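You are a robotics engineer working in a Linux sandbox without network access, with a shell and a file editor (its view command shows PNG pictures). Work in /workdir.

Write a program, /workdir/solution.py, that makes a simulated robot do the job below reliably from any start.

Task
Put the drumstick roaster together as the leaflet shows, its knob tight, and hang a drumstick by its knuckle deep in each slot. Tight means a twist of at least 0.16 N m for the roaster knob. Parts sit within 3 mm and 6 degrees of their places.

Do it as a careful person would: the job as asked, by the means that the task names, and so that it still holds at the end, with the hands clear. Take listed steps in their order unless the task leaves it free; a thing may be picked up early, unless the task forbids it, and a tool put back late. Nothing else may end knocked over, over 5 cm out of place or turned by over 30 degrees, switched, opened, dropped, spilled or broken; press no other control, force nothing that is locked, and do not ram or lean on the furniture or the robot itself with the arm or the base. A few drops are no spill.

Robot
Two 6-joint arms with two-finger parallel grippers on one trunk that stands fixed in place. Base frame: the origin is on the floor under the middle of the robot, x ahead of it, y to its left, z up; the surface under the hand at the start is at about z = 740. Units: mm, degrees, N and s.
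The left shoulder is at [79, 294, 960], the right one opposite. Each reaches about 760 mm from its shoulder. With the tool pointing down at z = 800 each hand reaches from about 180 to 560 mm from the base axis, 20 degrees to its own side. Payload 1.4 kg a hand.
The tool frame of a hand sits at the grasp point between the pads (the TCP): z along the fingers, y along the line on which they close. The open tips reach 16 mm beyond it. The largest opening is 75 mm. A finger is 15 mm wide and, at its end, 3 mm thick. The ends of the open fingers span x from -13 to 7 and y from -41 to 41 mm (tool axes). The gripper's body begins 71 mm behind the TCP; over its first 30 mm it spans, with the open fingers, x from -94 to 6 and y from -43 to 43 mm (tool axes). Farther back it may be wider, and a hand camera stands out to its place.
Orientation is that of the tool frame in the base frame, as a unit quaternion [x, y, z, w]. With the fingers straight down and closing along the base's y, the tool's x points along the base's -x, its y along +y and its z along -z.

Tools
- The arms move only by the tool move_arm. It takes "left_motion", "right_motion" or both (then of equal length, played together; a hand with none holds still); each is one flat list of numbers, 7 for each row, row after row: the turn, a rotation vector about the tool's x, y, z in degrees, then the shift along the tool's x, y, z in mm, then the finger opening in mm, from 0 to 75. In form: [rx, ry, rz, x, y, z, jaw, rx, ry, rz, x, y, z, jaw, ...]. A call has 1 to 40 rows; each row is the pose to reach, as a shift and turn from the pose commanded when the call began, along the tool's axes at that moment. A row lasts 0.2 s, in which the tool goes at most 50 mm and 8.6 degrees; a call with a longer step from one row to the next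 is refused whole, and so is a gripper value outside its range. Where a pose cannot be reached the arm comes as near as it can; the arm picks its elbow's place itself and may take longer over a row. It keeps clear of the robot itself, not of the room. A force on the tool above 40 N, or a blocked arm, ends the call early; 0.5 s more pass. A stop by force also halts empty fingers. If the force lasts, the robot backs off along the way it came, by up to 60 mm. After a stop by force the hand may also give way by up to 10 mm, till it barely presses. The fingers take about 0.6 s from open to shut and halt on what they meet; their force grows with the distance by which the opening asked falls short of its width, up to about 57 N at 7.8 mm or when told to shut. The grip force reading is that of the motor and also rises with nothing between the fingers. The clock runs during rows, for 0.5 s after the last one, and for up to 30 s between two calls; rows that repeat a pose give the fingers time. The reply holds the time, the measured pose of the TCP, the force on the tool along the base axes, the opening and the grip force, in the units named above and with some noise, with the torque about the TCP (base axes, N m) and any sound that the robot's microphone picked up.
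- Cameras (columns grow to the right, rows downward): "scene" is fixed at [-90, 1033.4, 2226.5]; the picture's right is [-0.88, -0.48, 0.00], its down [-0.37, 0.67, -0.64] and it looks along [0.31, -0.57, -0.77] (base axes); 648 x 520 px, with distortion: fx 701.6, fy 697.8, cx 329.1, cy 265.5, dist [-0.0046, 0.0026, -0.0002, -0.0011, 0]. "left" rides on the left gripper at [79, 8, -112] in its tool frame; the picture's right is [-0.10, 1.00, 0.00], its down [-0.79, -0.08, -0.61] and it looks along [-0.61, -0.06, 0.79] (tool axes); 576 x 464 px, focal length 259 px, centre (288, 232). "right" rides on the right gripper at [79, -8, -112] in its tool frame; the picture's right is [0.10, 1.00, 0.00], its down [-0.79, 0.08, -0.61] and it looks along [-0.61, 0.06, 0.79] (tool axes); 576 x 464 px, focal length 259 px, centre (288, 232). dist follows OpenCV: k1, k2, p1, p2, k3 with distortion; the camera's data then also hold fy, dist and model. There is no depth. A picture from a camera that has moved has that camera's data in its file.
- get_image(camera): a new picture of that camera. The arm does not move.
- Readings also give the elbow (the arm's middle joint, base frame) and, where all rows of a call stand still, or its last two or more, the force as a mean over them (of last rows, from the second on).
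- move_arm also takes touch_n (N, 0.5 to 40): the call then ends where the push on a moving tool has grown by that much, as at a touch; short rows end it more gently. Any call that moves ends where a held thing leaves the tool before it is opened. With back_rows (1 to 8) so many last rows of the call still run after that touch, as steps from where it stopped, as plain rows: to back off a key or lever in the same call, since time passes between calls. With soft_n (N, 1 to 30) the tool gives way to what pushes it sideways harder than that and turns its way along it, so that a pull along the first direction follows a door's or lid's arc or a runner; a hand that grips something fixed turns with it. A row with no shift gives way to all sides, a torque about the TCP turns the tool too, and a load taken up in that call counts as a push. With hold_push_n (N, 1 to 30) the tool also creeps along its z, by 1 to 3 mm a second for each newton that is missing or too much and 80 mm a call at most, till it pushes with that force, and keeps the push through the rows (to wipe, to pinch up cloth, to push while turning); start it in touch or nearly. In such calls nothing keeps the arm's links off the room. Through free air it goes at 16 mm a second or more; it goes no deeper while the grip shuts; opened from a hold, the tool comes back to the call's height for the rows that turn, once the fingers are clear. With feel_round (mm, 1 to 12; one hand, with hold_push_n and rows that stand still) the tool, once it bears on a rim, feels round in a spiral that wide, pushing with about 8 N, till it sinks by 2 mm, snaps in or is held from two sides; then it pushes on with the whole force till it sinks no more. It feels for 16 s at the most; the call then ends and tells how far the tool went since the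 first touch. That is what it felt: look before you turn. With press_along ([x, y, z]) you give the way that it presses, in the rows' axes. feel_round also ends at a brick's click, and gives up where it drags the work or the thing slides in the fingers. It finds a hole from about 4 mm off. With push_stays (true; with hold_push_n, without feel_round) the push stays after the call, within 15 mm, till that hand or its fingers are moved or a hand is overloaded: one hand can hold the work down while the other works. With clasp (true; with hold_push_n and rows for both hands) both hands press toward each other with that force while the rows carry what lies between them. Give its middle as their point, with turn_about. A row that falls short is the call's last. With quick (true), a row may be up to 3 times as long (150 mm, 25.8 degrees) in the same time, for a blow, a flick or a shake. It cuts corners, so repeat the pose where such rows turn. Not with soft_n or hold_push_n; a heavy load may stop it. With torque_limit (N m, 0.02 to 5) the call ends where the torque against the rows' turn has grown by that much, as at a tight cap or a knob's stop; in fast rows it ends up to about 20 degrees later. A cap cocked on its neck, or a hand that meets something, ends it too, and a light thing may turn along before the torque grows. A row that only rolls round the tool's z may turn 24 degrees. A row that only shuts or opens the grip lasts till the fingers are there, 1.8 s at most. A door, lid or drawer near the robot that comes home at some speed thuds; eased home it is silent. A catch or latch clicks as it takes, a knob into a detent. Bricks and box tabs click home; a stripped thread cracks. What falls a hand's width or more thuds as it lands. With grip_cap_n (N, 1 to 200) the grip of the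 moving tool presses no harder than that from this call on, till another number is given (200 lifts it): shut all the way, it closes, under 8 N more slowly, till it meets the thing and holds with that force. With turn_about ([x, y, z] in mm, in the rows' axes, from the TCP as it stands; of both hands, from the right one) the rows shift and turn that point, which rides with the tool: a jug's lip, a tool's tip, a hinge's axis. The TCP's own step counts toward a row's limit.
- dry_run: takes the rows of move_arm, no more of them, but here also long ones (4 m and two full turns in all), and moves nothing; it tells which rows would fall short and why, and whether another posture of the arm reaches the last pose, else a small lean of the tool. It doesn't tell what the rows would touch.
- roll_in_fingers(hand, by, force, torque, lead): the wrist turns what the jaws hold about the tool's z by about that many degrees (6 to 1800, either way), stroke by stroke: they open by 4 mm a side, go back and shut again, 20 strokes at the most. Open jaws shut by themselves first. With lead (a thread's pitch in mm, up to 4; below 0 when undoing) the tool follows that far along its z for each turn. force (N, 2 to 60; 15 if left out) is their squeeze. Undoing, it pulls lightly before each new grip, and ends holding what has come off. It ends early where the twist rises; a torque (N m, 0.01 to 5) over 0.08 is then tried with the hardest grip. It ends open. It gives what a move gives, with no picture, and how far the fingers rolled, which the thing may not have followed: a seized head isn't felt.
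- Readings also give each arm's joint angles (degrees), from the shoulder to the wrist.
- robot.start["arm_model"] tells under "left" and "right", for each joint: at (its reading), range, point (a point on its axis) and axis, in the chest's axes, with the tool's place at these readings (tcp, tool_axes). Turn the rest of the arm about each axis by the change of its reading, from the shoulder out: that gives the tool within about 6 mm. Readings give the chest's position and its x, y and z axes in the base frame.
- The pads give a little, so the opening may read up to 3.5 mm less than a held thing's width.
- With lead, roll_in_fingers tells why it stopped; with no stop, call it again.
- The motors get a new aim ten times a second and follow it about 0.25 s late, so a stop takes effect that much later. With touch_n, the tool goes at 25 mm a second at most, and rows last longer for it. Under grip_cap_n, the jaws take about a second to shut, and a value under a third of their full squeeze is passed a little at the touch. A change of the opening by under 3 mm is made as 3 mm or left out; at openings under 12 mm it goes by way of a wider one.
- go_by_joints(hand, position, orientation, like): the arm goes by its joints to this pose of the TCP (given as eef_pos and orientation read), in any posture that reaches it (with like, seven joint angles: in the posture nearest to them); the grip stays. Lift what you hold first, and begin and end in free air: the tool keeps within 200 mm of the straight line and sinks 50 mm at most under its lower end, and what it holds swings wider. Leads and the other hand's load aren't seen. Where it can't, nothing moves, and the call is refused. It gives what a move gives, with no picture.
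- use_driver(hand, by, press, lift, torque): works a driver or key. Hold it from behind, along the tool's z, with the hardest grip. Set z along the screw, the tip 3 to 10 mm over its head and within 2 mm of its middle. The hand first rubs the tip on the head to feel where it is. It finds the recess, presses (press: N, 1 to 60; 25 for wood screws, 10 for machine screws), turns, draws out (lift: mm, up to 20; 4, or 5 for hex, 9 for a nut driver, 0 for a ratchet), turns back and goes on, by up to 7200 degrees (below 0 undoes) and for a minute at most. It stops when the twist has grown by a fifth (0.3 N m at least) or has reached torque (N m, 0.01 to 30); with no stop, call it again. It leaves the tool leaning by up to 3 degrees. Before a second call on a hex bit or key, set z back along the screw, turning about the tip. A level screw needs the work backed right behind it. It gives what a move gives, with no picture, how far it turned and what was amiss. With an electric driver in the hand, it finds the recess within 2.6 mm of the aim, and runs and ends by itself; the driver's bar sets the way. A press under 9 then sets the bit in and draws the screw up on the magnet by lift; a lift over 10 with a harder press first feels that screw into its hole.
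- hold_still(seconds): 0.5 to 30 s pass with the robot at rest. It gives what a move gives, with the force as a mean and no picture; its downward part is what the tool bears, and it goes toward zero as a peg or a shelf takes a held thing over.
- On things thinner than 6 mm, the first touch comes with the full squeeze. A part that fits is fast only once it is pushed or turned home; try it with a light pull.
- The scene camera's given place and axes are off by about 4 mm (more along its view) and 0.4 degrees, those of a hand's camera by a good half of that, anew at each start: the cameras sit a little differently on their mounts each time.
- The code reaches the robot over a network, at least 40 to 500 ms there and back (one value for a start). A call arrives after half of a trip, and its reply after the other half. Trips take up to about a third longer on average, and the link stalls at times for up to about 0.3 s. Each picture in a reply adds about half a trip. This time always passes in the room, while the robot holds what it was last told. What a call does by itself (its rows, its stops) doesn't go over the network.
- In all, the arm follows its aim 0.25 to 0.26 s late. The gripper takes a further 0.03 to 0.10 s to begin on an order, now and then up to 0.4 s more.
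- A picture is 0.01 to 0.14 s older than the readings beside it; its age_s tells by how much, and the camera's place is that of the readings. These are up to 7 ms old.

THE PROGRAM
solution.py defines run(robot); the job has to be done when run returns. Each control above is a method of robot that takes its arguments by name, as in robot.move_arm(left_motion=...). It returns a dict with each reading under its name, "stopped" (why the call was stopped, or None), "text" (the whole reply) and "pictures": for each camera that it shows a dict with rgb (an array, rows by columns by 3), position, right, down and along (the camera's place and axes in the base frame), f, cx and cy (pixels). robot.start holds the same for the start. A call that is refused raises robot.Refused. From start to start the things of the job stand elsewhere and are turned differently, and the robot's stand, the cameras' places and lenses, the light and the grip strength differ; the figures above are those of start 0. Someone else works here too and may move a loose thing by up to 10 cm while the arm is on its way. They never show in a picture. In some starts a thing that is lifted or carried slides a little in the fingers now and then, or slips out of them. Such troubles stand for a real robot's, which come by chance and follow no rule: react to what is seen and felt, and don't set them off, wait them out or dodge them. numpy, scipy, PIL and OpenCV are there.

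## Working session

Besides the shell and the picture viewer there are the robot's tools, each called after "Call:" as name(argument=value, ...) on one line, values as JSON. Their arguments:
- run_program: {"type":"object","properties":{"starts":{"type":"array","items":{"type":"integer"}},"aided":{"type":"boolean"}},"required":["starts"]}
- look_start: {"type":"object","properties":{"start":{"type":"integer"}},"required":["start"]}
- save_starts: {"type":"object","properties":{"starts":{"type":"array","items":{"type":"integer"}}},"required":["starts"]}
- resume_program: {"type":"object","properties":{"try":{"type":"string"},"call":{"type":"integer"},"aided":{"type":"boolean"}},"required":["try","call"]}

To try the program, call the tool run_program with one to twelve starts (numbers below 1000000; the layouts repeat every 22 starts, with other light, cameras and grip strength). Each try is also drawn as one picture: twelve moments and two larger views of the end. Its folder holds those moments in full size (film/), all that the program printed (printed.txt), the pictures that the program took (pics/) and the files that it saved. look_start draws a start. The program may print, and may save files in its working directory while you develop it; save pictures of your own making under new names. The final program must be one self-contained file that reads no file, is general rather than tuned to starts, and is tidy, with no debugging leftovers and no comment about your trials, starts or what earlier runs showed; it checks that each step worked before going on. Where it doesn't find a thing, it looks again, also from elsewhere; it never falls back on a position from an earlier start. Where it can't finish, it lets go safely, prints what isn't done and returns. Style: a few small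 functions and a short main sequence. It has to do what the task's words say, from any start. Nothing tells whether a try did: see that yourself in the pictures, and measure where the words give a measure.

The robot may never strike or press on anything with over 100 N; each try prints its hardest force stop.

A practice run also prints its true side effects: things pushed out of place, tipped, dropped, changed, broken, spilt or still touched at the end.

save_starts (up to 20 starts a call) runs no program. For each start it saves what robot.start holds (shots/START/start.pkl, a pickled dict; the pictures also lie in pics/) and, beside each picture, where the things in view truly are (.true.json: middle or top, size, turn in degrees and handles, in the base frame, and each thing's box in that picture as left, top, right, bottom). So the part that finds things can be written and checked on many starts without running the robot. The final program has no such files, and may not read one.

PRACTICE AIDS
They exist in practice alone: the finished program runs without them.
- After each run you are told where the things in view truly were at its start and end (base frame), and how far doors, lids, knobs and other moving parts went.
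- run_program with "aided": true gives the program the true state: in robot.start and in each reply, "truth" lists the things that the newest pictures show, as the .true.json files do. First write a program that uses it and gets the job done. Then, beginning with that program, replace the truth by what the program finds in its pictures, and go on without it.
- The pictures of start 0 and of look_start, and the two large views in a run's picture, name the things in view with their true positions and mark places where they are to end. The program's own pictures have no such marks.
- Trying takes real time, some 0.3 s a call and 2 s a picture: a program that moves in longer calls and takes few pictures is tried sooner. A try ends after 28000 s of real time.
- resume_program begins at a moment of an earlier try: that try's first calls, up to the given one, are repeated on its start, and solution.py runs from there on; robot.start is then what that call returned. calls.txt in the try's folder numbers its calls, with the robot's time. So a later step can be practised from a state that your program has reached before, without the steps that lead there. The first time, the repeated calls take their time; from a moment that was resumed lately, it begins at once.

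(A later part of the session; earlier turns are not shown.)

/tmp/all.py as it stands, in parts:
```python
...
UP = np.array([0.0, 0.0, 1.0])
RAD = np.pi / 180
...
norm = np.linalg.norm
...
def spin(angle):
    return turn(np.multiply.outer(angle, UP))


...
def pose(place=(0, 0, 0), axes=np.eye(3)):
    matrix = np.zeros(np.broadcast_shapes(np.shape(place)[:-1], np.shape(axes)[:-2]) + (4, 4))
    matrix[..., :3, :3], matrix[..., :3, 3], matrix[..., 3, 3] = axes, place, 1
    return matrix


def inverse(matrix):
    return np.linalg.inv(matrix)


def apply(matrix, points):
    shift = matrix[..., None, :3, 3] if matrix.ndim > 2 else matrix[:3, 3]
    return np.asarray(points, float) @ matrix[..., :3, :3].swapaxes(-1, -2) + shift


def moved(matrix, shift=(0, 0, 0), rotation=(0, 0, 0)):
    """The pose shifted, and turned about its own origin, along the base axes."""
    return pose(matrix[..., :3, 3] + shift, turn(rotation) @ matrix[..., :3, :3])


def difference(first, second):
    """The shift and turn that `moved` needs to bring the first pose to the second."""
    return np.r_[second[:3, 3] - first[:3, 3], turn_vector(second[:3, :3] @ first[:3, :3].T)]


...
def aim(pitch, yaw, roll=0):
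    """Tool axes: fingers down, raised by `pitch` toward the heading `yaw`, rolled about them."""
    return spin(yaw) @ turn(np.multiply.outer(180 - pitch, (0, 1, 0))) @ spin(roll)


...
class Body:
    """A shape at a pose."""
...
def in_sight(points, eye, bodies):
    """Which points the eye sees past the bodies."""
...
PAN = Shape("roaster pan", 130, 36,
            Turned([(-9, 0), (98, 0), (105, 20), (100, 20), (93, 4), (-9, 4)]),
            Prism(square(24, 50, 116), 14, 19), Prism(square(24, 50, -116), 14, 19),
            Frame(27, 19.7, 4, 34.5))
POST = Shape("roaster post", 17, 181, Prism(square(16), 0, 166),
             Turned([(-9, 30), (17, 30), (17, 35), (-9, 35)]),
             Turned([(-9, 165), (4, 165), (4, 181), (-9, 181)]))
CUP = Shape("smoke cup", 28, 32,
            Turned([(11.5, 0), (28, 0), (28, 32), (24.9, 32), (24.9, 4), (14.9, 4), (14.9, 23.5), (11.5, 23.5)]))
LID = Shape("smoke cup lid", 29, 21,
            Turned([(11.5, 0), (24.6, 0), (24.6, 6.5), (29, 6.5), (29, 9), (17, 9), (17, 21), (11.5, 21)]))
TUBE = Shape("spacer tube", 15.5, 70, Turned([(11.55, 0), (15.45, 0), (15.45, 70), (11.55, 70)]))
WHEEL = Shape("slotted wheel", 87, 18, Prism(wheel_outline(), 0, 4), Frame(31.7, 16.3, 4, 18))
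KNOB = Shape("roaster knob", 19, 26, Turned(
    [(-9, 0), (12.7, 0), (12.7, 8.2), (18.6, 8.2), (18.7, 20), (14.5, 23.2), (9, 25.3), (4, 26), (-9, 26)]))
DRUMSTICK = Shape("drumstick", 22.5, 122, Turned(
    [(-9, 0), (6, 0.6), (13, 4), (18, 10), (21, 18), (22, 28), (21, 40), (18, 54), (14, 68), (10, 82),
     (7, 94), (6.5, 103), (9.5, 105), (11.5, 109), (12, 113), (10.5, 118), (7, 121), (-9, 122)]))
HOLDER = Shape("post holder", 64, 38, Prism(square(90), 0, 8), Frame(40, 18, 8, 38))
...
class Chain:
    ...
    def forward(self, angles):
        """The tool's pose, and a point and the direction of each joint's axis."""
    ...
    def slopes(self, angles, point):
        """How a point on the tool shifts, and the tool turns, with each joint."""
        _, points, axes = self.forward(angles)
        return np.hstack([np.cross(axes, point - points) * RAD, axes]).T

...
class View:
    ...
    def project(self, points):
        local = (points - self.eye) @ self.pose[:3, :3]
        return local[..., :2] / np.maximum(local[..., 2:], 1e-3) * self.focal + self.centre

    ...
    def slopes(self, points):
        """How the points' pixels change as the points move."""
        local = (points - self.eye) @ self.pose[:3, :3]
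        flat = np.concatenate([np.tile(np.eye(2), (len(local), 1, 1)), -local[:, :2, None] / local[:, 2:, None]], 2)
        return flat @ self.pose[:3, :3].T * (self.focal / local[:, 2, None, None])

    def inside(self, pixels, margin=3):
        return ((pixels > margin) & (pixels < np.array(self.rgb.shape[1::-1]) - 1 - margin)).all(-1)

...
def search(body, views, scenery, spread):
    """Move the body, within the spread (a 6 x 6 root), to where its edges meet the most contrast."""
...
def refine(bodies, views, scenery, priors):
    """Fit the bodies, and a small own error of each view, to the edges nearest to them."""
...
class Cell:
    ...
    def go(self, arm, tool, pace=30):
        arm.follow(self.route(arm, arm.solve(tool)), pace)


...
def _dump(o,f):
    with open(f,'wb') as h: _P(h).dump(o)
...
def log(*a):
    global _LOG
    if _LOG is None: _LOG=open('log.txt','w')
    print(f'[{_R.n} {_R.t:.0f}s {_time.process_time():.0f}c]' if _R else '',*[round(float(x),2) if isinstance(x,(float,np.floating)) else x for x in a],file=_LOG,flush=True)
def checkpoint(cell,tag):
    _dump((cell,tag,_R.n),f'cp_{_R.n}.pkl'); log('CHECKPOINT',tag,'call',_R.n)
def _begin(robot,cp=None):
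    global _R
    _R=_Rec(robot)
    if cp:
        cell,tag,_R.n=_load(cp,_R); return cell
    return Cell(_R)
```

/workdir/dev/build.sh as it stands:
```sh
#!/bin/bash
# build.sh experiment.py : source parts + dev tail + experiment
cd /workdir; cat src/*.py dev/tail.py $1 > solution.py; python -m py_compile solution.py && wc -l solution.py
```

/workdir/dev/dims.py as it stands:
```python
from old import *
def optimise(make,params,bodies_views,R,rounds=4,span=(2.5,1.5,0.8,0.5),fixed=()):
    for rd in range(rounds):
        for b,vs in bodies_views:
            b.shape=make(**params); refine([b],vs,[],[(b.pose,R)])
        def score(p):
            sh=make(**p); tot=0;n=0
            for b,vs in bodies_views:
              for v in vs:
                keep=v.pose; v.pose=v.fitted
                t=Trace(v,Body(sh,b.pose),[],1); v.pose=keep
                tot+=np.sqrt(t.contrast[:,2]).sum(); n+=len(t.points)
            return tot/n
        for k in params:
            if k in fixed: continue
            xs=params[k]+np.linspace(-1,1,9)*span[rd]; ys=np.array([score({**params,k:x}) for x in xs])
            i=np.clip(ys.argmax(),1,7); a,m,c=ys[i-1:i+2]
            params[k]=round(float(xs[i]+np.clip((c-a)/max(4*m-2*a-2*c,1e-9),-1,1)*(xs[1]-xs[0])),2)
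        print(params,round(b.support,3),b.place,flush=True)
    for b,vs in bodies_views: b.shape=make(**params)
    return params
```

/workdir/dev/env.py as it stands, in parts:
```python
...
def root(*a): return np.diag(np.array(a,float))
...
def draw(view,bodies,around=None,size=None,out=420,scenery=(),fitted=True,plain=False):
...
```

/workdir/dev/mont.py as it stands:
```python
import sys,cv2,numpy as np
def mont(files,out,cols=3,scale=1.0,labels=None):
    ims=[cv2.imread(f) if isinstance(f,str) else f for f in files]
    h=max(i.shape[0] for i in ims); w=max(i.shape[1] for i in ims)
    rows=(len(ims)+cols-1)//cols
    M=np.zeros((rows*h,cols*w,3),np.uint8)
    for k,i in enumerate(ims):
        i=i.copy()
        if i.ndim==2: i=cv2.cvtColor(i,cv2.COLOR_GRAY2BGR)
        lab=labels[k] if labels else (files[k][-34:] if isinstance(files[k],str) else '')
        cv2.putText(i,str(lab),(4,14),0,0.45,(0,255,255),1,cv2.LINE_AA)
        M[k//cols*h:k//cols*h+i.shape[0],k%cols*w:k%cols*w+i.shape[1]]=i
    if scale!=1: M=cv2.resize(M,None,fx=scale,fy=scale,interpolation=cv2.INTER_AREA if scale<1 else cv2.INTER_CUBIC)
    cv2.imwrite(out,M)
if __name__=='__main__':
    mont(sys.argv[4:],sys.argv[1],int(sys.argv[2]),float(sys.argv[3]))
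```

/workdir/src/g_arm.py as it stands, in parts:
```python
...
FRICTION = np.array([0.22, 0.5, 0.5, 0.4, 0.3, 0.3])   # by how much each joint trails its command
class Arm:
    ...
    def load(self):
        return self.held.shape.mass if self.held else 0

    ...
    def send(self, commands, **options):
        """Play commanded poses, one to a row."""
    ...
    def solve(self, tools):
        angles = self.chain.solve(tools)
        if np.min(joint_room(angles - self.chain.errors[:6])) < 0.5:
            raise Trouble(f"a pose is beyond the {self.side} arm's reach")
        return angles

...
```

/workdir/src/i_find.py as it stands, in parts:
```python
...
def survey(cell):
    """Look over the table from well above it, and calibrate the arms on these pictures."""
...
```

```bash
cd /workdir; python - <<'E'
import pickle,numpy as np
np.set_printoptions(precision=2,suppress=True,linewidth=200)
D=pickle.load(open('runs/010_start0/fr.pkl','rb'))
C,Q,Q0,S,F,T=[np.array(x) for x in zip(*D)]
for j in range(6):
    print('J',j+1); print(' dcmd',np.diff(C[:25,j])); print(' move',(Q-Q0)[1:25,j]); print(' off ',(C-Q)[1:25,j])
E
```

```text
J 1
 dcmd [-0.13  0.73  0.01  2.52  0.04 -0.91  0.87 -2.66  0.75  0.02 -0.9   1.47 -0.95 -0.04  0.77 -1.69  1.01  0.09 -0.96 -0.18 -0.05 -0.01  0.78 -0.75]
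 move [-0.16  0.28  0.06  2.48  0.25 -0.64  0.34 -2.27  0.29  0.22 -0.72  1.28 -0.47 -0.1   0.47 -1.56  0.48  0.34 -0.69 -0.13 -0.04 -0.1   0.37 -0.28]
 off  [-0.27  0.18  0.13  0.17 -0.04 -0.31  0.22 -0.16  0.3   0.1  -0.07  0.12 -0.36 -0.29  0.01 -0.13  0.4   0.14 -0.12 -0.17 -0.18 -0.1   0.32 -0.16]
J 2
 dcmd [-0.29 -0.29  1.24  7.42 -1.18 -0.13 -0.1  -7.74 -0.43  1.29  0.2   1.55  0.08  0.14 -0.01 -1.46 -0.13  1.09 -1.1  -4.76  1.02 -1.07  1.04  3.36]
 move [ 0.   -0.53  0.11  7.6  -0.06 -0.03 -0.47 -7.32 -0.72  0.09  0.5   1.47 -0.06  0.15 -0.01 -0.33 -0.22  0.19 -0.13 -4.77  0.08 -0.1   0.09  3.35]
 off  [-0.83 -0.59  0.53  0.35 -0.77 -0.87 -0.5  -0.92 -0.63  0.58  0.28  0.36  0.5   0.49  0.49 -0.64 -0.55  0.35 -0.62 -0.6   0.33 -0.63  0.33  0.34]
J 3
 dcmd [-1.36  1.59 -1.16 -5.85  1.33 -1.23  1.23  6.77  0.43 -1.19 -0.08 -0.01  1.08 -1.29 -0.06 -1.42  1.4  -1.72  1.58  5.98 -1.25  1.11  0.01 -5.83]
 move [-0.95  0.75 -0.1  -6.18  0.56 -0.46  1.03  6.34  0.63 -0.11 -0.64 -0.09  0.37 -0.23 -0.03 -1.83  1.12 -1.3   0.68  6.23 -0.36  0.11  0.14 -5.16]
 off  [-0.23  0.62 -0.44 -0.11  0.66 -0.1   0.1   0.53  0.34 -0.74 -0.19 -0.11  0.59 -0.47 -0.51 -0.1   0.18 -0.24  0.65  0.4  -0.48  0.53  0.39 -0.28]
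J 4
 dcmd [ 1.1  -1.48  1.37 -2.09 -0.07 -0.06 -0.04  1.76 -1.43  1.26 -0.99 -4.62 -0.31  0.96 -1.03  6.34  0.03  0.09 -1.3  -0.93  1.07 -1.    0.86  0.26]
 move [ 0.98 -1.25  0.47 -1.23 -0.01 -0.02 -0.36  1.59 -1.08  0.64 -0.29 -4.32 -0.46  0.39 -0.44  5.51 -0.06  0.59 -0.87 -1.2   0.47 -0.27  0.24  0.35]
 off  [-0.18 -0.41  0.49 -0.37 -0.44 -0.47 -0.15  0.02 -0.32  0.29 -0.41 -0.71 -0.56  0.01 -0.58  0.25  0.34 -0.16 -0.59 -0.33  0.27 -0.47  0.16  0.07]
J 5
 dcmd [ 0.98 -0.78  0.65 -5.82  0.91 -0.75  0.88  3.73 -0.69  0.84  0.05  2.6   0.26 -0.69  0.94 -3.13 -0.48  0.74 -0.66  3.44 -0.63  0.81 -1.11 -1.13]
 move [ 0.56 -0.23  0.34 -5.53  0.46 -0.43  0.63  3.82 -0.34  0.19  0.44  2.34  0.35 -0.43  0.22 -2.05 -0.62  0.2  -0.28  2.87 -0.24  0.71 -0.59 -1.28]
 off  [ 0.35 -0.2   0.12 -0.17  0.28 -0.03  0.22  0.13 -0.23  0.42  0.02  0.28  0.19 -0.07  0.64 -0.43 -0.29  0.25 -0.13  0.44  0.04  0.14 -0.39 -0.24]
J 6
 dcmd [-0.1   0.82 -0.98 -0.43  0.82 -0.99  0.84  0.85 -0.67  0.84 -0.81  2.53 -0.62  0.8  -0.89 -2.37  1.06 -0.96  0.84  0.17  0.11 -0.63  0.91 -1.48]
 move [-0.32  0.6  -0.63 -0.65  0.61 -0.64  0.48  0.91 -0.31  0.45 -0.48  1.95 -0.22  0.48 -0.1  -2.83  0.82 -0.6   0.52  0.06  0.14 -0.34  0.56 -1.09]
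 off  [-0.14  0.09 -0.26 -0.05  0.16 -0.2   0.16  0.09 -0.27  0.12 -0.22  0.36 -0.04  0.27 -0.52 -0.06  0.18 -0.18  0.14  0.24  0.21 -0.07  0.28 -0.1 ]
```

```bash
cd /workdir; cat > dev/x1.py <<'E'
def run(robot):
    cell=_begin(robot,'/workdir/runs/010_start0/cp_36.pkl')
    a=cell.right; rng=np.random.default_rng(0); D=[]
    T=pose((470,-120,1000),aim(40,20)); cell.go(a,T)
    q=a.chain.solve(T); J=a.chain.slopes(q,T[:3,3])
    for name,per,n,A,B in [('p2',2,10,3,0),('p2',2,10,4,1),('p2',2,18,3,.5),('p4',4,14,2.2,0),('p4',4,14,2,.7),('p4',4,26,1.8,.5),('p3',3,13,2.5,.5)]:
        E=[]
        for k in range(9):
            g=q+rng.normal(size=6)*.7
            i=np.arange(n)[:,None]; w=np.cos(2*np.pi*i/per)*np.linspace(A,B,n)[:,None]*FRICTION*(1,1,-1,1,1,1)
            a.send(a.chain.forward(np.vstack([g+w,g,g]))[0]); E.append(g-a.read)
        E=np.array(E); log(name,n,A,B,E.mean(0),E.std(0),(E@J.T).std(0)[:3])
    # slow straight motion: lag per row
    P=[]
    for z in list(range(0,-26,-2))+list(range(-24,1,2)):
        g=a.chain.solve(moved(T,(0,0,z))); a.send(a.chain.forward(g[None])[0]); P.append(np.r_[g-a.read,a.force,a.torque*10])
    log('\n',np.array(P).T)
    # stiffness from force readings
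    P=[]
    for k in range(40):
        g=q+rng.normal(size=6)*1.0; a.send(a.chain.forward(np.array([g,g,g]))[0]); Jk=a.chain.slopes(a.read,a.chain.forward(a.read)[0][:3,3])
        tau=Jk[:3].T@a.force/RAD/1000+Jk[3:].T@a.torque; P.append(np.r_[g-a.read,tau])
    P=np.array(P)
    for j in range(6): k=np.polyfit(P[:,j],P[:,6+j],1); log(j,'Nm/deg',k,np.corrcoef(P[:,j],P[:,6+j])[0,1],P[:,j].std(),P[:,6+j].std())
E
dev/build.sh dev/x1.py
```

```text
1006 solution.py
```

Call:
resume_program(try="010_start0", call=36)

```text
start 0: the program ran to its end; ended at 390 s after 130 calls; force stops 0; side effects: none; picture: runs/011_start0/film.png
truly, at the start (base frame, mm): roaster pan middle [536.0, 16.0, 758.0], turned -94.0 degrees; roaster post middle [503.0, -395.0, 830.0], turned 95.0 degrees; smoke cup middle [365.0, 111.0, 756.0], turned 54.0 degrees; smoke cup lid middle [415.0, -439.0, 750.0], turned 142.0 degrees; spacer tube middle [362.0, -116.0, 775.0], turned -149.0 degrees; slotted wheel middle [550.0, -230.0, 761.0], turned -90.0 degrees; chicken drumstick middle [443.0, 401.0, 762.0], turned 163.0 degrees; chicken drumstick middle [509.0, 407.0, 762.0], turned -14.0 degrees; chicken drumstick middle [576.0, 413.0, 762.0], turned 159.0 degrees; chicken drumstick middle [643.0, 418.0, 762.0], turned -14.0 degrees; chicken drumstick middle [455.0, 259.0, 762.0], turned 164.0 degrees; chicken drumstick middle [522.0, 265.0, 762.0], turned -20.0 degrees; chicken drumstick middle [589.0, 271.0, 762.0], turned 167.0 degrees; chicken drumstick middle [655.0, 277.0, 762.0], turned -18.0 degrees; roaster knob middle [421.0, -210.0, 753.0], turned -64.0 degrees; sheet pan middle [549.0, 339.0, 746.0], turned -85.0 degrees
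truly, at the end (base frame, mm): roaster pan middle [536.0, 16.0, 758.0], turned -94.0 degrees; roaster post middle [503.0, -395.0, 830.0], turned 95.0 degrees; smoke cup middle [365.0, 111.0, 756.0], turned 54.0 degrees; smoke cup lid middle [415.0, -439.0, 750.0], turned 142.0 degrees; spacer tube middle [362.0, -116.0, 775.0], turned -149.0 degrees; slotted wheel middle [550.0, -230.0, 761.0], turned -90.0 degrees; chicken drumstick middle [443.0, 401.0, 762.0], turned 163.0 degrees; chicken drumstick middle [509.0, 407.0, 762.0], turned -14.0 degrees; chicken drumstick middle [576.0, 413.0, 762.0], turned 159.0 degrees; chicken drumstick middle [643.0, 418.0, 762.0], turned -14.0 degrees; chicken drumstick middle [455.0, 259.0, 762.0], turned 164.0 degrees; chicken drumstick middle [522.0, 265.0, 762.0], turned -20.0 degrees; chicken drumstick middle [589.0, 271.0, 762.0], turned 167.0 degrees; chicken drumstick middle [655.0, 277.0, 762.0], turned -18.0 degrees; roaster knob middle [421.0, -210.0, 753.0], turned -64.0 degrees; wheel rest middle [550.0, -230.0, 746.0], turned -90.0 degrees
```

```bash
cd /workdir; cat $(ls -d runs/*_start0* | tail -1)/log.txt
```

```text
[46 96s 1c] p2 10 3 0 [-0.09 -0.12 -0.12  0.02  0.13 -0.07] [0.07 0.11 0.19 0.15 0.07 0.07] [0.63 0.51 0.51]
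[55 123s 1c] p2 10 4 1 [-0.06 -0.05 -0.22  0.06  0.13  0.03] [0.07 0.08 0.13 0.18 0.08 0.08] [0.45 0.57 0.43]
[64 164s 1c] p2 18 3 0.5 [-0.07 -0.1  -0.14  0.01  0.14 -0.03] [0.04 0.06 0.14 0.07 0.06 0.08] [0.47 0.37 0.86]
[73 199s 1c] p4 14 2.2 0 [-0.06 -0.15 -0.01 -0.11  0.07 -0.03] [0.07 0.17 0.13 0.14 0.15 0.09] [0.55 0.54 1.07]
[82 233s 1c] p4 14 2 0.7 [ 0.02 -0.15  0.   -0.12 -0.07  0.  ] [0.06 0.05 0.11 0.14 0.09 0.07] [0.42 0.53 0.64]
[91 289s 1c] p4 26 1.8 0.5 [-0.02 -0.08 -0.24  0.04  0.06  0.04] [0.05 0.09 0.15 0.19 0.05 0.08] [0.44 0.46 0.56]
[100 321s 1c] p3 13 2.5 0.5 [-0.01 -0.18 -0.07 -0.02 -0.02  0.07] [0.07 0.13 0.1  0.12 0.12 0.07] [0.4  0.52 1.34]
[126 342s 1c] 
 [[-0.11 -0.15 -0.09 -0.13 -0.13 -0.11 -0.09 -0.12 -0.13 -0.1  -0.05 -0.19 -0.05 -0.05  0.01 -0.15 -0.03  0.    0.04 -0.04 -0.03 -0.07 -0.05 -0.03  0.03 -0.02]
 [-0.9  -0.8  -0.71 -0.68 -0.63 -0.63 -0.53 -0.55 -0.49 -0.48 -0.44 -0.33 -0.29 -0.29 -0.32 -0.36 -0.36 -0.5  -0.54 -0.53 -0.6  -0.59 -0.6  -0.54 -0.64 -0.62]
 [ 0.72  0.63  0.35  0.5   0.59  0.43  0.49  0.52  0.42  0.25  0.39  0.23  0.31  0.32 -0.08 -0.45 -0.77 -0.43 -0.55 -0.54 -0.32 -0.47 -0.64 -0.59 -0.38 -0.54]
 [-0.06 -0.35 -0.5  -0.68 -0.58 -0.67 -0.72 -0.72 -0.54 -0.56 -0.62 -0.44 -0.55 -0.56 -0.13  0.25  0.47  0.28  0.29  0.4   0.25  0.25  0.33  0.47  0.22  0.35]
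 [-0.41 -0.32 -0.44 -0.41 -0.36 -0.42 -0.41 -0.39 -0.36 -0.29 -0.27 -0.19 -0.24 -0.28 -0.32 -0.12 -0.21 -0.24 -0.28 -0.21 -0.22 -0.21 -0.29 -0.22 -0.28 -0.24]
 [-0.18 -0.22 -0.22 -0.25 -0.21 -0.24 -0.21 -0.23 -0.21 -0.19 -0.24 -0.21 -0.21 -0.1  -0.05 -0.14 -0.06 -0.04 -0.04 -0.07 -0.06 -0.13 -0.01 -0.06 -0.04 -0.08]
 [ 0.9   2.    0.8   0.6   0.9   1.7   1.7   1.3   0.9   0.1  -0.1   1.6   1.    0.6  -0.2  -0.9  -0.3  -0.8  -0.8  -1.1  -1.1  -0.4  -0.6  -0.1  -0.9   0.2 ]
 [ 0.6   0.5   0.5   0.2  -0.1   0.4   0.3   0.6   0.3  -0.3  -0.2   1.2   1.1   0.4  -1.3  -0.6   0.2   0.2   0.1  -0.3  -0.5   0.6  -0.2   0.2   0.2  -0.1 ]
 [-0.3   0.    0.   -0.2   0.6   0.1   0.6   0.6   0.8   0.9   0.5  -0.1  -0.2   1.   -1.3  -1.1  -0.8  -1.7  -0.8  -1.8  -0.4  -0.2  -0.3  -0.6  -0.5  -1.1 ]
 [ 0.5   0.3   0.   -0.3   0.3   0.    0.    0.3  -0.2  -0.2  -0.4  -0.1  -0.4   0.3   0.4   0.4   0.3   0.1   0.3   0.2   0.1   0.4   0.1   0.1   0.4   0.  ]
 [-0.1   0.4   0.3   0.4   0.3   0.3   0.1   0.2  -0.1   0.7   0.4   0.1   0.1   0.1  -0.4  -0.2   0.1  -0.4  -0.4  -0.4  -0.1  -0.4  -0.1   0.1  -0.4  -0.1 ]
 [ 0.1   0.1   0.2   0.1   0.3  -0.1  -0.2   0.1   0.2  -0.2  -0.2   0.2   0.    0.2  -0.1  -0.4  -0.3   0.   -0.3   0.1  -0.2   0.1   0.3  -0.3   0.3   0.2 ]]
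[166 390s 1c] 0 Nm/deg [-0.31  0.02] -0.28 0.21 0.23
[166 390s 1c] 1 Nm/deg [-0.01  0.07] -0.02 0.61 0.32
[166 390s 1c] 2 Nm/deg [-0.51 -0.04] -0.52 0.5 0.5
[166 390s 1c] 3 Nm/deg [-0.15 -0.01] -0.16 0.34 0.31
[166 390s 1c] 4 Nm/deg [-0.03  0.  ] -0.11 0.3 0.08
[166 390s 1c] 5 Nm/deg [-0.02  0.  ] -0.23 0.29 0.03
```

```bash
cd /workdir; cat > dev/x1.py <<'E'
def run(robot):
    cell=_begin(robot)
    views,marks=survey(cell); log(len(marks))
    for a in cell.arms: log(a.chain.errors)
    _dump((cell,views,marks),'survey.pkl'); checkpoint(cell,'survey')
E
dev/build.sh dev/x1.py; cat > dev/t10.py <<'E'
from env import *
cell,views,marks=load(sys.argv[1]+'/survey.pkl')
mont([(255*(v.rgb[::-1,::-1,::-1]/255.)**0.7).astype(np.uint8) for v in views],'viz/m1.png',4,0.8,list(range(len(views))))
E
python dev/t10.py runs/010_start0
```

```text
987 solution.py
```

Call:
run_program(starts=[3,9,19,2])

```text
start 3: the program ran to its end; ended at 66 s after 36 calls; force stops 0; side effects: none; picture: runs/012_start3/film.png
truly, at the start (base frame, mm): roaster pan middle [570.0, 20.0, 758.0], turned -90.0 degrees; roaster post middle [546.0, -469.0, 753.0], turned 33.0 degrees; smoke cup middle [413.0, -71.0, 756.0], turned 108.0 degrees; smoke cup lid middle [489.0, -448.0, 750.0], turned 49.0 degrees; spacer tube middle [494.0, -199.0, 775.0], turned -164.0 degrees; slotted wheel middle [672.0, -216.0, 758.0], turned -87.0 degrees; chicken drumstick middle [405.0, 429.0, 762.0], turned 165.0 degrees; chicken drumstick middle [472.0, 438.0, 762.0], turned -12.0 degrees; chicken drumstick middle [538.0, 446.0, 762.0], turned 161.0 degrees; chicken drumstick middle [605.0, 455.0, 762.0], turned -12.0 degrees; chicken drumstick middle [423.0, 288.0, 762.0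], turned 166.0 degrees; chicken drumstick middle [489.0, 297.0, 762.0], turned -18.0 degrees; chicken drumstick middle [556.0, 305.0, 762.0], turned 169.0 degrees; chicken drumstick middle [622.0, 314.0, 762.0], turned -16.0 degrees; roaster knob middle [412.0, -246.0, 753.0], turned -129.0 degrees; sheet pan middle [514.0, 371.0, 746.0], turned -83.0 degrees
truly, at the end (base frame, mm): roaster pan middle [570.0, 20.0, 758.0], turned -90.0 degrees; roaster post middle [546.0, -469.0, 753.0], turned 33.0 degrees; smoke cup middle [413.0, -71.0, 756.0], turned 108.0 degrees; smoke cup lid middle [489.0, -448.0, 750.0], turned 49.0 degrees; spacer tube middle [494.0, -199.0, 775.0], turned -164.0 degrees; slotted wheel middle [672.0, -216.0, 758.0], turned -87.0 degrees; chicken drumstick middle [405.0, 429.0, 762.0], turned 165.0 degrees; chicken drumstick middle [472.0, 438.0, 762.0], turned -12.0 degrees; chicken drumstick middle [538.0, 446.0, 762.0], turned 161.0 degrees; chicken drumstick middle [605.0, 455.0, 762.0], turned -12.0 degrees; chicken drumstick middle [423.0, 288.0, 762.0], turned 166.0 degrees; chicken drumstick middle [489.0, 297.0, 762.0], turned -18.0 degrees; chicken drumstick middle [556.0, 305.0, 762.0], turned 169.0 degrees; chicken drumstick middle [622.0, 314.0, 762.0], turned -16.0 degrees; roaster knob middle [412.0, -246.0, 753.0], turned -129.0 degrees; sheet pan middle [514.0, 371.0, 746.0], turned -83.0 degrees

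start 9: the program ran to its end; ended at 63 s after 36 calls; force stops 0; side effects: none; picture: runs/012_start9/film.png
truly, at the start (base frame, mm): roaster pan middle [498.0, -186.0, 758.0], turned -95.0 degrees; roaster post middle [542.0, -738.0, 754.0], turned -163.0 degrees; smoke cup middle [318.0, -123.0, 756.0], turned 52.0 degrees; smoke cup lid middle [303.0, -460.0, 750.0], turned -33.0 degrees; spacer tube middle [319.0, -576.0, 775.0], turned -88.0 degrees; slotted wheel middle [500.0, -430.0, 761.0], turned -90.0 degrees; chicken drumstick middle [376.0, 247.0, 762.0], turned 146.0 degrees; chicken drumstick middle [441.0, 233.0, 762.0], turned -31.0 degrees; chicken drumstick middle [507.0, 219.0, 762.0], turned 142.0 degrees; chicken drumstick middle [572.0, 205.0, 762.0], turned -31.0 degrees; chicken drumstick middle [346.0, 108.0, 762.0], turned 147.0 degrees; chicken drumstick middle [412.0, 94.0, 762.0], turned -37.0 degrees; chicken drumstick middle [477.0, 80.0, 762.0], turned 150.0 degrees; chicken drumstick middle [543.0, 66.0, 762.0], turned -35.0 degrees; roaster knob middle [281.0, -262.0, 753.0], turned 10.0 degrees; post holder middle [512.0, -587.0, 759.0], turned -73.0 degrees
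truly, at the end (base frame, mm): roaster pan middle [498.0, -186.0, 758.0], turned -95.0 degrees; roaster post middle [542.0, -738.0, 754.0], turned -163.0 degrees; smoke cup middle [318.0, -123.0, 756.0], turned 52.0 degrees; smoke cup lid middle [303.0, -460.0, 750.0], turned -33.0 degrees; spacer tube middle [319.0, -576.0, 775.0], turned -88.0 degrees; slotted wheel middle [500.0, -430.0, 761.0], turned -90.0 degrees; chicken drumstick middle [376.0, 247.0, 762.0], turned 146.0 degrees; chicken drumstick middle [441.0, 233.0, 762.0], turned -31.0 degrees; chicken drumstick middle [507.0, 219.0, 762.0], turned 142.0 degrees; chicken drumstick middle [572.0, 205.0, 762.0], turned -31.0 degrees; chicken drumstick middle [346.0, 108.0, 762.0], turned 147.0 degrees; chicken drumstick middle [412.0, 94.0, 762.0], turned -37.0 degrees; chicken drumstick middle [477.0, 80.0, 762.0], turned 150.0 degrees; chicken drumstick middle [543.0, 66.0, 762.0], turned -35.0 degrees; roaster knob middle [281.0, -262.0, 753.0], turned 10.0 degrees; post holder middle [512.0, -587.0, 759.0], turned -73.0 degrees

start 19: the program ran to its end; ended at 66 s after 36 calls; force stops 0; side effects: none; picture: runs/012_start19/film.png
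truly, at the start (base frame, mm): roaster pan middle [453.0, -179.0, 758.0], turned -97.0 degrees; roaster post middle [472.0, -606.0, 838.0], turned -94.0 degrees; smoke cup middle [350.0, -414.0, 756.0], turned -95.0 degrees; smoke cup lid middle [319.0, -510.0, 750.0], turned -172.0 degrees; spacer tube middle [289.0, -227.0, 775.0], turned -86.0 degrees; slotted wheel middle [500.0, -430.0, 761.0], turned -90.0 degrees; chicken drumstick middle [413.0, 216.0, 762.0], turned 159.0 degrees; chicken drumstick middle [480.0, 217.0, 762.0], turned -18.0 degrees; chicken drumstick middle [547.0, 217.0, 762.0], turned 155.0 degrees; chicken drumstick middle [614.0, 218.0, 762.0], turned -19.0 degrees; chicken drumstick middle [414.0, 74.0, 762.0], turned 160.0 degrees; chicken drumstick middle [481.0, 75.0, 762.0], turned -25.0 degrees; chicken drumstick middle [548.0, 75.0, 762.0], turned 163.0 degrees; chicken drumstick middle [615.0, 76.0, 762.0], turned -23.0 degrees; roaster knob middle [295.0, -619.0, 753.0], turned -23.0 degrees; chicken skewer middle [430.0, 794.0, 759.0], turned -91.0 degrees
truly, at the end (base frame, mm): roaster pan middle [453.0, -179.0, 758.0], turned -97.0 degrees; roaster post middle [472.0, -606.0, 838.0], turned -94.0 degrees; smoke cup middle [350.0, -414.0, 756.0], turned -95.0 degrees; smoke cup lid middle [319.0, -510.0, 750.0], turned -172.0 degrees; spacer tube middle [289.0, -227.0, 775.0], turned -86.0 degrees; slotted wheel middle [500.0, -430.0, 761.0], turned -90.0 degrees; chicken drumstick middle [414.0, 74.0, 762.0], turned 160.0 degrees; roaster knob middle [295.0, -619.0, 753.0], turned -23.0 degrees; post holder middle [434.0, -623.0, 759.0], turned -66.0 degrees; chicken skewer middle [430.0, 794.0, 759.0], turned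 -91.0 degrees; chicken skewer middle [430.0, 845.0, 759.0], turned -92.0 degrees

start 2: the program ran to its end; ended at 65 s after 36 calls; force stops 0; side effects: none; picture: runs/012_start2/film.png
truly, at the start (base frame, mm): roaster pan middle [561.0, -83.0, 758.0], turned 22.0 degrees; roaster post middle [465.0, -548.0, 830.0], turned -55.0 degrees; smoke cup middle [380.0, -546.0, 756.0], turned -132.0 degrees; smoke cup lid middle [405.0, -421.0, 750.0], turned 158.0 degrees; spacer tube middle [716.0, -560.0, 775.0], turned 4.0 degrees; slotted wheel middle [550.0, -330.0, 761.0], turned -90.0 degrees; chicken drumstick middle [436.0, 385.0, 762.0], turned 133.0 degrees; chicken drumstick middle [496.0, 357.0, 762.0], turned -44.0 degrees; chicken drumstick middle [557.0, 328.0, 762.0], turned 129.0 degrees; chicken drumstick middle [617.0, 299.0, 762.0], turned -45.0 degrees; chicken drumstick middle [375.0, 257.0, 762.0], turned 134.0 degrees; chicken drumstick middle [435.0, 228.0, 762.0], turned -51.0 degrees; chicken drumstick middle [496.0, 200.0, 762.0], turned 137.0 degrees; chicken drumstick middle [556.0, 171.0, 762.0], turned -49.0 degrees; roaster knob middle [354.0, -276.0, 753.0], turned 48.0 degrees; post holder middle [570.0, -470.0, 759.0], turned -90.0 degrees
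truly, at the end (base frame, mm): roaster pan middle [561.0, -83.0, 758.0], turned 22.0 degrees; roaster post middle [465.0, -548.0, 830.0], turned -55.0 degrees; smoke cup middle [380.0, -546.0, 756.0], turned -132.0 degrees; smoke cup lid middle [405.0, -421.0, 750.0], turned 158.0 degrees; spacer tube middle [716.0, -560.0, 775.0], turned 4.0 degrees; slotted wheel middle [550.0, -330.0, 761.0], turned -90.0 degrees; chicken drumstick middle [436.0, 385.0, 762.0], turned 133.0 degrees; chicken drumstick middle [496.0, 357.0, 762.0], turned -44.0 degrees; chicken drumstick middle [557.0, 328.0, 762.0], turned 129.0 degrees; chicken drumstick middle [617.0, 299.0, 762.0], turned -45.0 degrees; chicken drumstick middle [375.0, 257.0, 762.0], turned 134.0 degrees; chicken drumstick middle [435.0, 228.0, 762.0], turned -51.0 degrees; chicken drumstick middle [496.0, 200.0, 762.0], turned 137.0 degrees; chicken drumstick middle [556.0, 171.0, 762.0], turned -49.0 degrees; roaster knob middle [354.0, -276.0, 753.0], turned 48.0 degrees; post holder middle [570.0, -470.0, 759.0], turned -90.0 degrees
```

View /workdir/viz/m1.png

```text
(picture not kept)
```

```bash
cd /workdir; head -3 runs/012_*/log.txt
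```

```text
==> runs/012_start19/log.txt <==
[36 66s 18c] 505
[36 66s 18c] [-0.95  0.39 -0.36 -1.99  2.76 -0.62  0.    0.04  0.04  0.17  0.81  0.5   0.    0.   -0.    0.06  0.07  0.26  0.4   4.05 -1.18  0.05  0.16  0.1 ]
[36 66s 18c] [ 0.41  0.4  -0.02 -2.52 -1.22  1.67  0.    0.05  0.05  0.21  0.53  0.5   0.    0.   -0.    0.07  0.06  0.24  1.14  0.71 -0.69  0.12  0.03  0.05]

==> runs/012_start2/log.txt <==
[36 64s 16c] 340
[36 64s 17c] [-0.06  0.49 -0.1   2.41 -2.14 -2.44  0.    0.06  0.05  0.37  0.73  0.5   0.    0.   -0.    0.1   0.06  0.3  -0.37 -1.54 -0.02  0.   -0.09 -0.01]
[36 64s 17c] [-0.69  0.3   0.3   2.82  1.1  -6.45  0.    0.05  0.05  0.34  0.62  0.5   0.    0.    0.    0.1   0.1   0.25 -2.8  -0.17  1.21  0.09 -0.03  0.06]

==> runs/012_start3/log.txt <==
[36 66s 20c] 316
[36 66s 20c] [ 0.65  0.01  0.22  1.01  2.39 -0.49  0.    0.05  0.06  0.25  0.52  0.5   0.    0.    0.    0.1   0.05  0.2   0.96 -1.22  3.37  0.15  0.   -0.04]
[36 66s 20c] [ 1.32 -0.14 -0.44 -1.79 -0.3   2.23  0.    0.04  0.05  0.13  0.8   0.5   0.   -0.   -0.    0.08  0.07  0.29  1.68  1.03  0.28  0.01 -0.    0.1 ]

==> runs/012_start9/log.txt <==
[36 63s 15c] 251
[36 63s 15c] [ 1.74  0.16  0.15 -0.11 -0.09  5.17  0.    0.05  0.04  0.35  0.57  0.5   0.    0.    0.    0.1   0.04  0.21 -2.39  0.    0.38  0.11  0.01 -0.12]
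[36 63s 15c] [ 1.66  0.01 -0.34 -3.38  0.06  2.42  0.    0.05  0.04  0.25  0.67  0.5   0.    0.   -0.    0.08  0.07  0.28  0.06 -0.05 -5.7  -0.06  0.02  0.14]
```

```bash
cd /workdir; sed -i 's/^from old import \*/from env import */' dev/dims.py; cat > dev/t11.py <<'E'
from env import *
cell,views,marks=load('runs/010_start0/survey.pkl')
def near(p,n=3): 
    vs=[v for v in views if v.inside(v.project(p),20) and in_sight(p[None],v.eye,[v.hand])[0]]
    return sorted(vs,key=lambda v:norm(v.eye-p))[:n]
for sh,p,yaw in [(PAN,(536,16,740),-94),(CUP,(365,111,740),0),(TUBE,(362,-116,740),0),(KNOB,(421,-210,740),0),(WHEEL,(550,-230,752),-90),(LID,(415,-439,740),0),(POST,(503,-395,740),95),(HOLDER,(560,-382,740),-83)]:
    b=Body(sh,pose(p,spin(yaw))); P=b.pose; vs=near(b.middle,6); R=root(6,6,2,.1,.1,3)
    search(b,vs,[],R); search(b,vs,[],R/3); refine([b],vs,[],[(P,R)]); print(sh.name,difference(P,b.pose),round(b.support,2))
    if sh is POST: ims=[draw(v,[b],out=600) for v in vs[:2]]+[draw(vs[0],[b],out=600,around=b.place+UP*165,size=25)]
    if sh is HOLDER: ims+=[draw(v,[b],out=600) for v in vs[:1]]
b=Body(DRUMSTICK,pose((455,259,762)))
ims+=[draw(v,[b],out=600,plain=True,around=b.place,size=80) for v in near(b.place,2)]
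mont(ims,'viz/m1.png',3)
m=marks[(marks[:,2]>745)&(marks[:,0]>640)&(marks[:,0]<1000)&(abs(marks[:,1]+90)<260)]
l=apply(inverse(pose((805,-94,740),spin(-10))),m); print(len(l),np.percentile(l,[0,5,50,95,100],axis=0),np.polyfit(l[:,2],l[:,0],1))
E
python dev/t11.py
```

```text
roaster pan [-1.98  7.01 -5.48 -0.04  0.05  0.06] 0.52
smoke cup [-4.47  4.41 -4.11  0.01  0.   -0.  ] 0.63
spacer tube [-0.7   3.77 -3.89  0.    0.01 -0.  ] 0.61
roaster knob [-0.53  5.21 -4.11 -0.   -0.    0.  ] 0.73
slotted wheel [-1.13  7.26 -5.76  0.01  0.14  0.8 ] 0.7
smoke cup lid [ 3.11  5.54 -4.45  0.    0.   -0.  ] 0.64
roaster post [ 4.06  5.83 -6.47 -0.   -0.01 -0.55] 0.53
post holder [ 2.04  7.69 -7.23 -0.    0.01  0.72] 0.56
179 [[ -97.32 -197.23    5.12]
 [ -87.32 -168.95   20.95]
 [ -36.51  -80.28   96.2 ]
 [  28.51  134.01  209.04]
 [  44.66  216.31  234.72]] [  0.6  -95.47]
```

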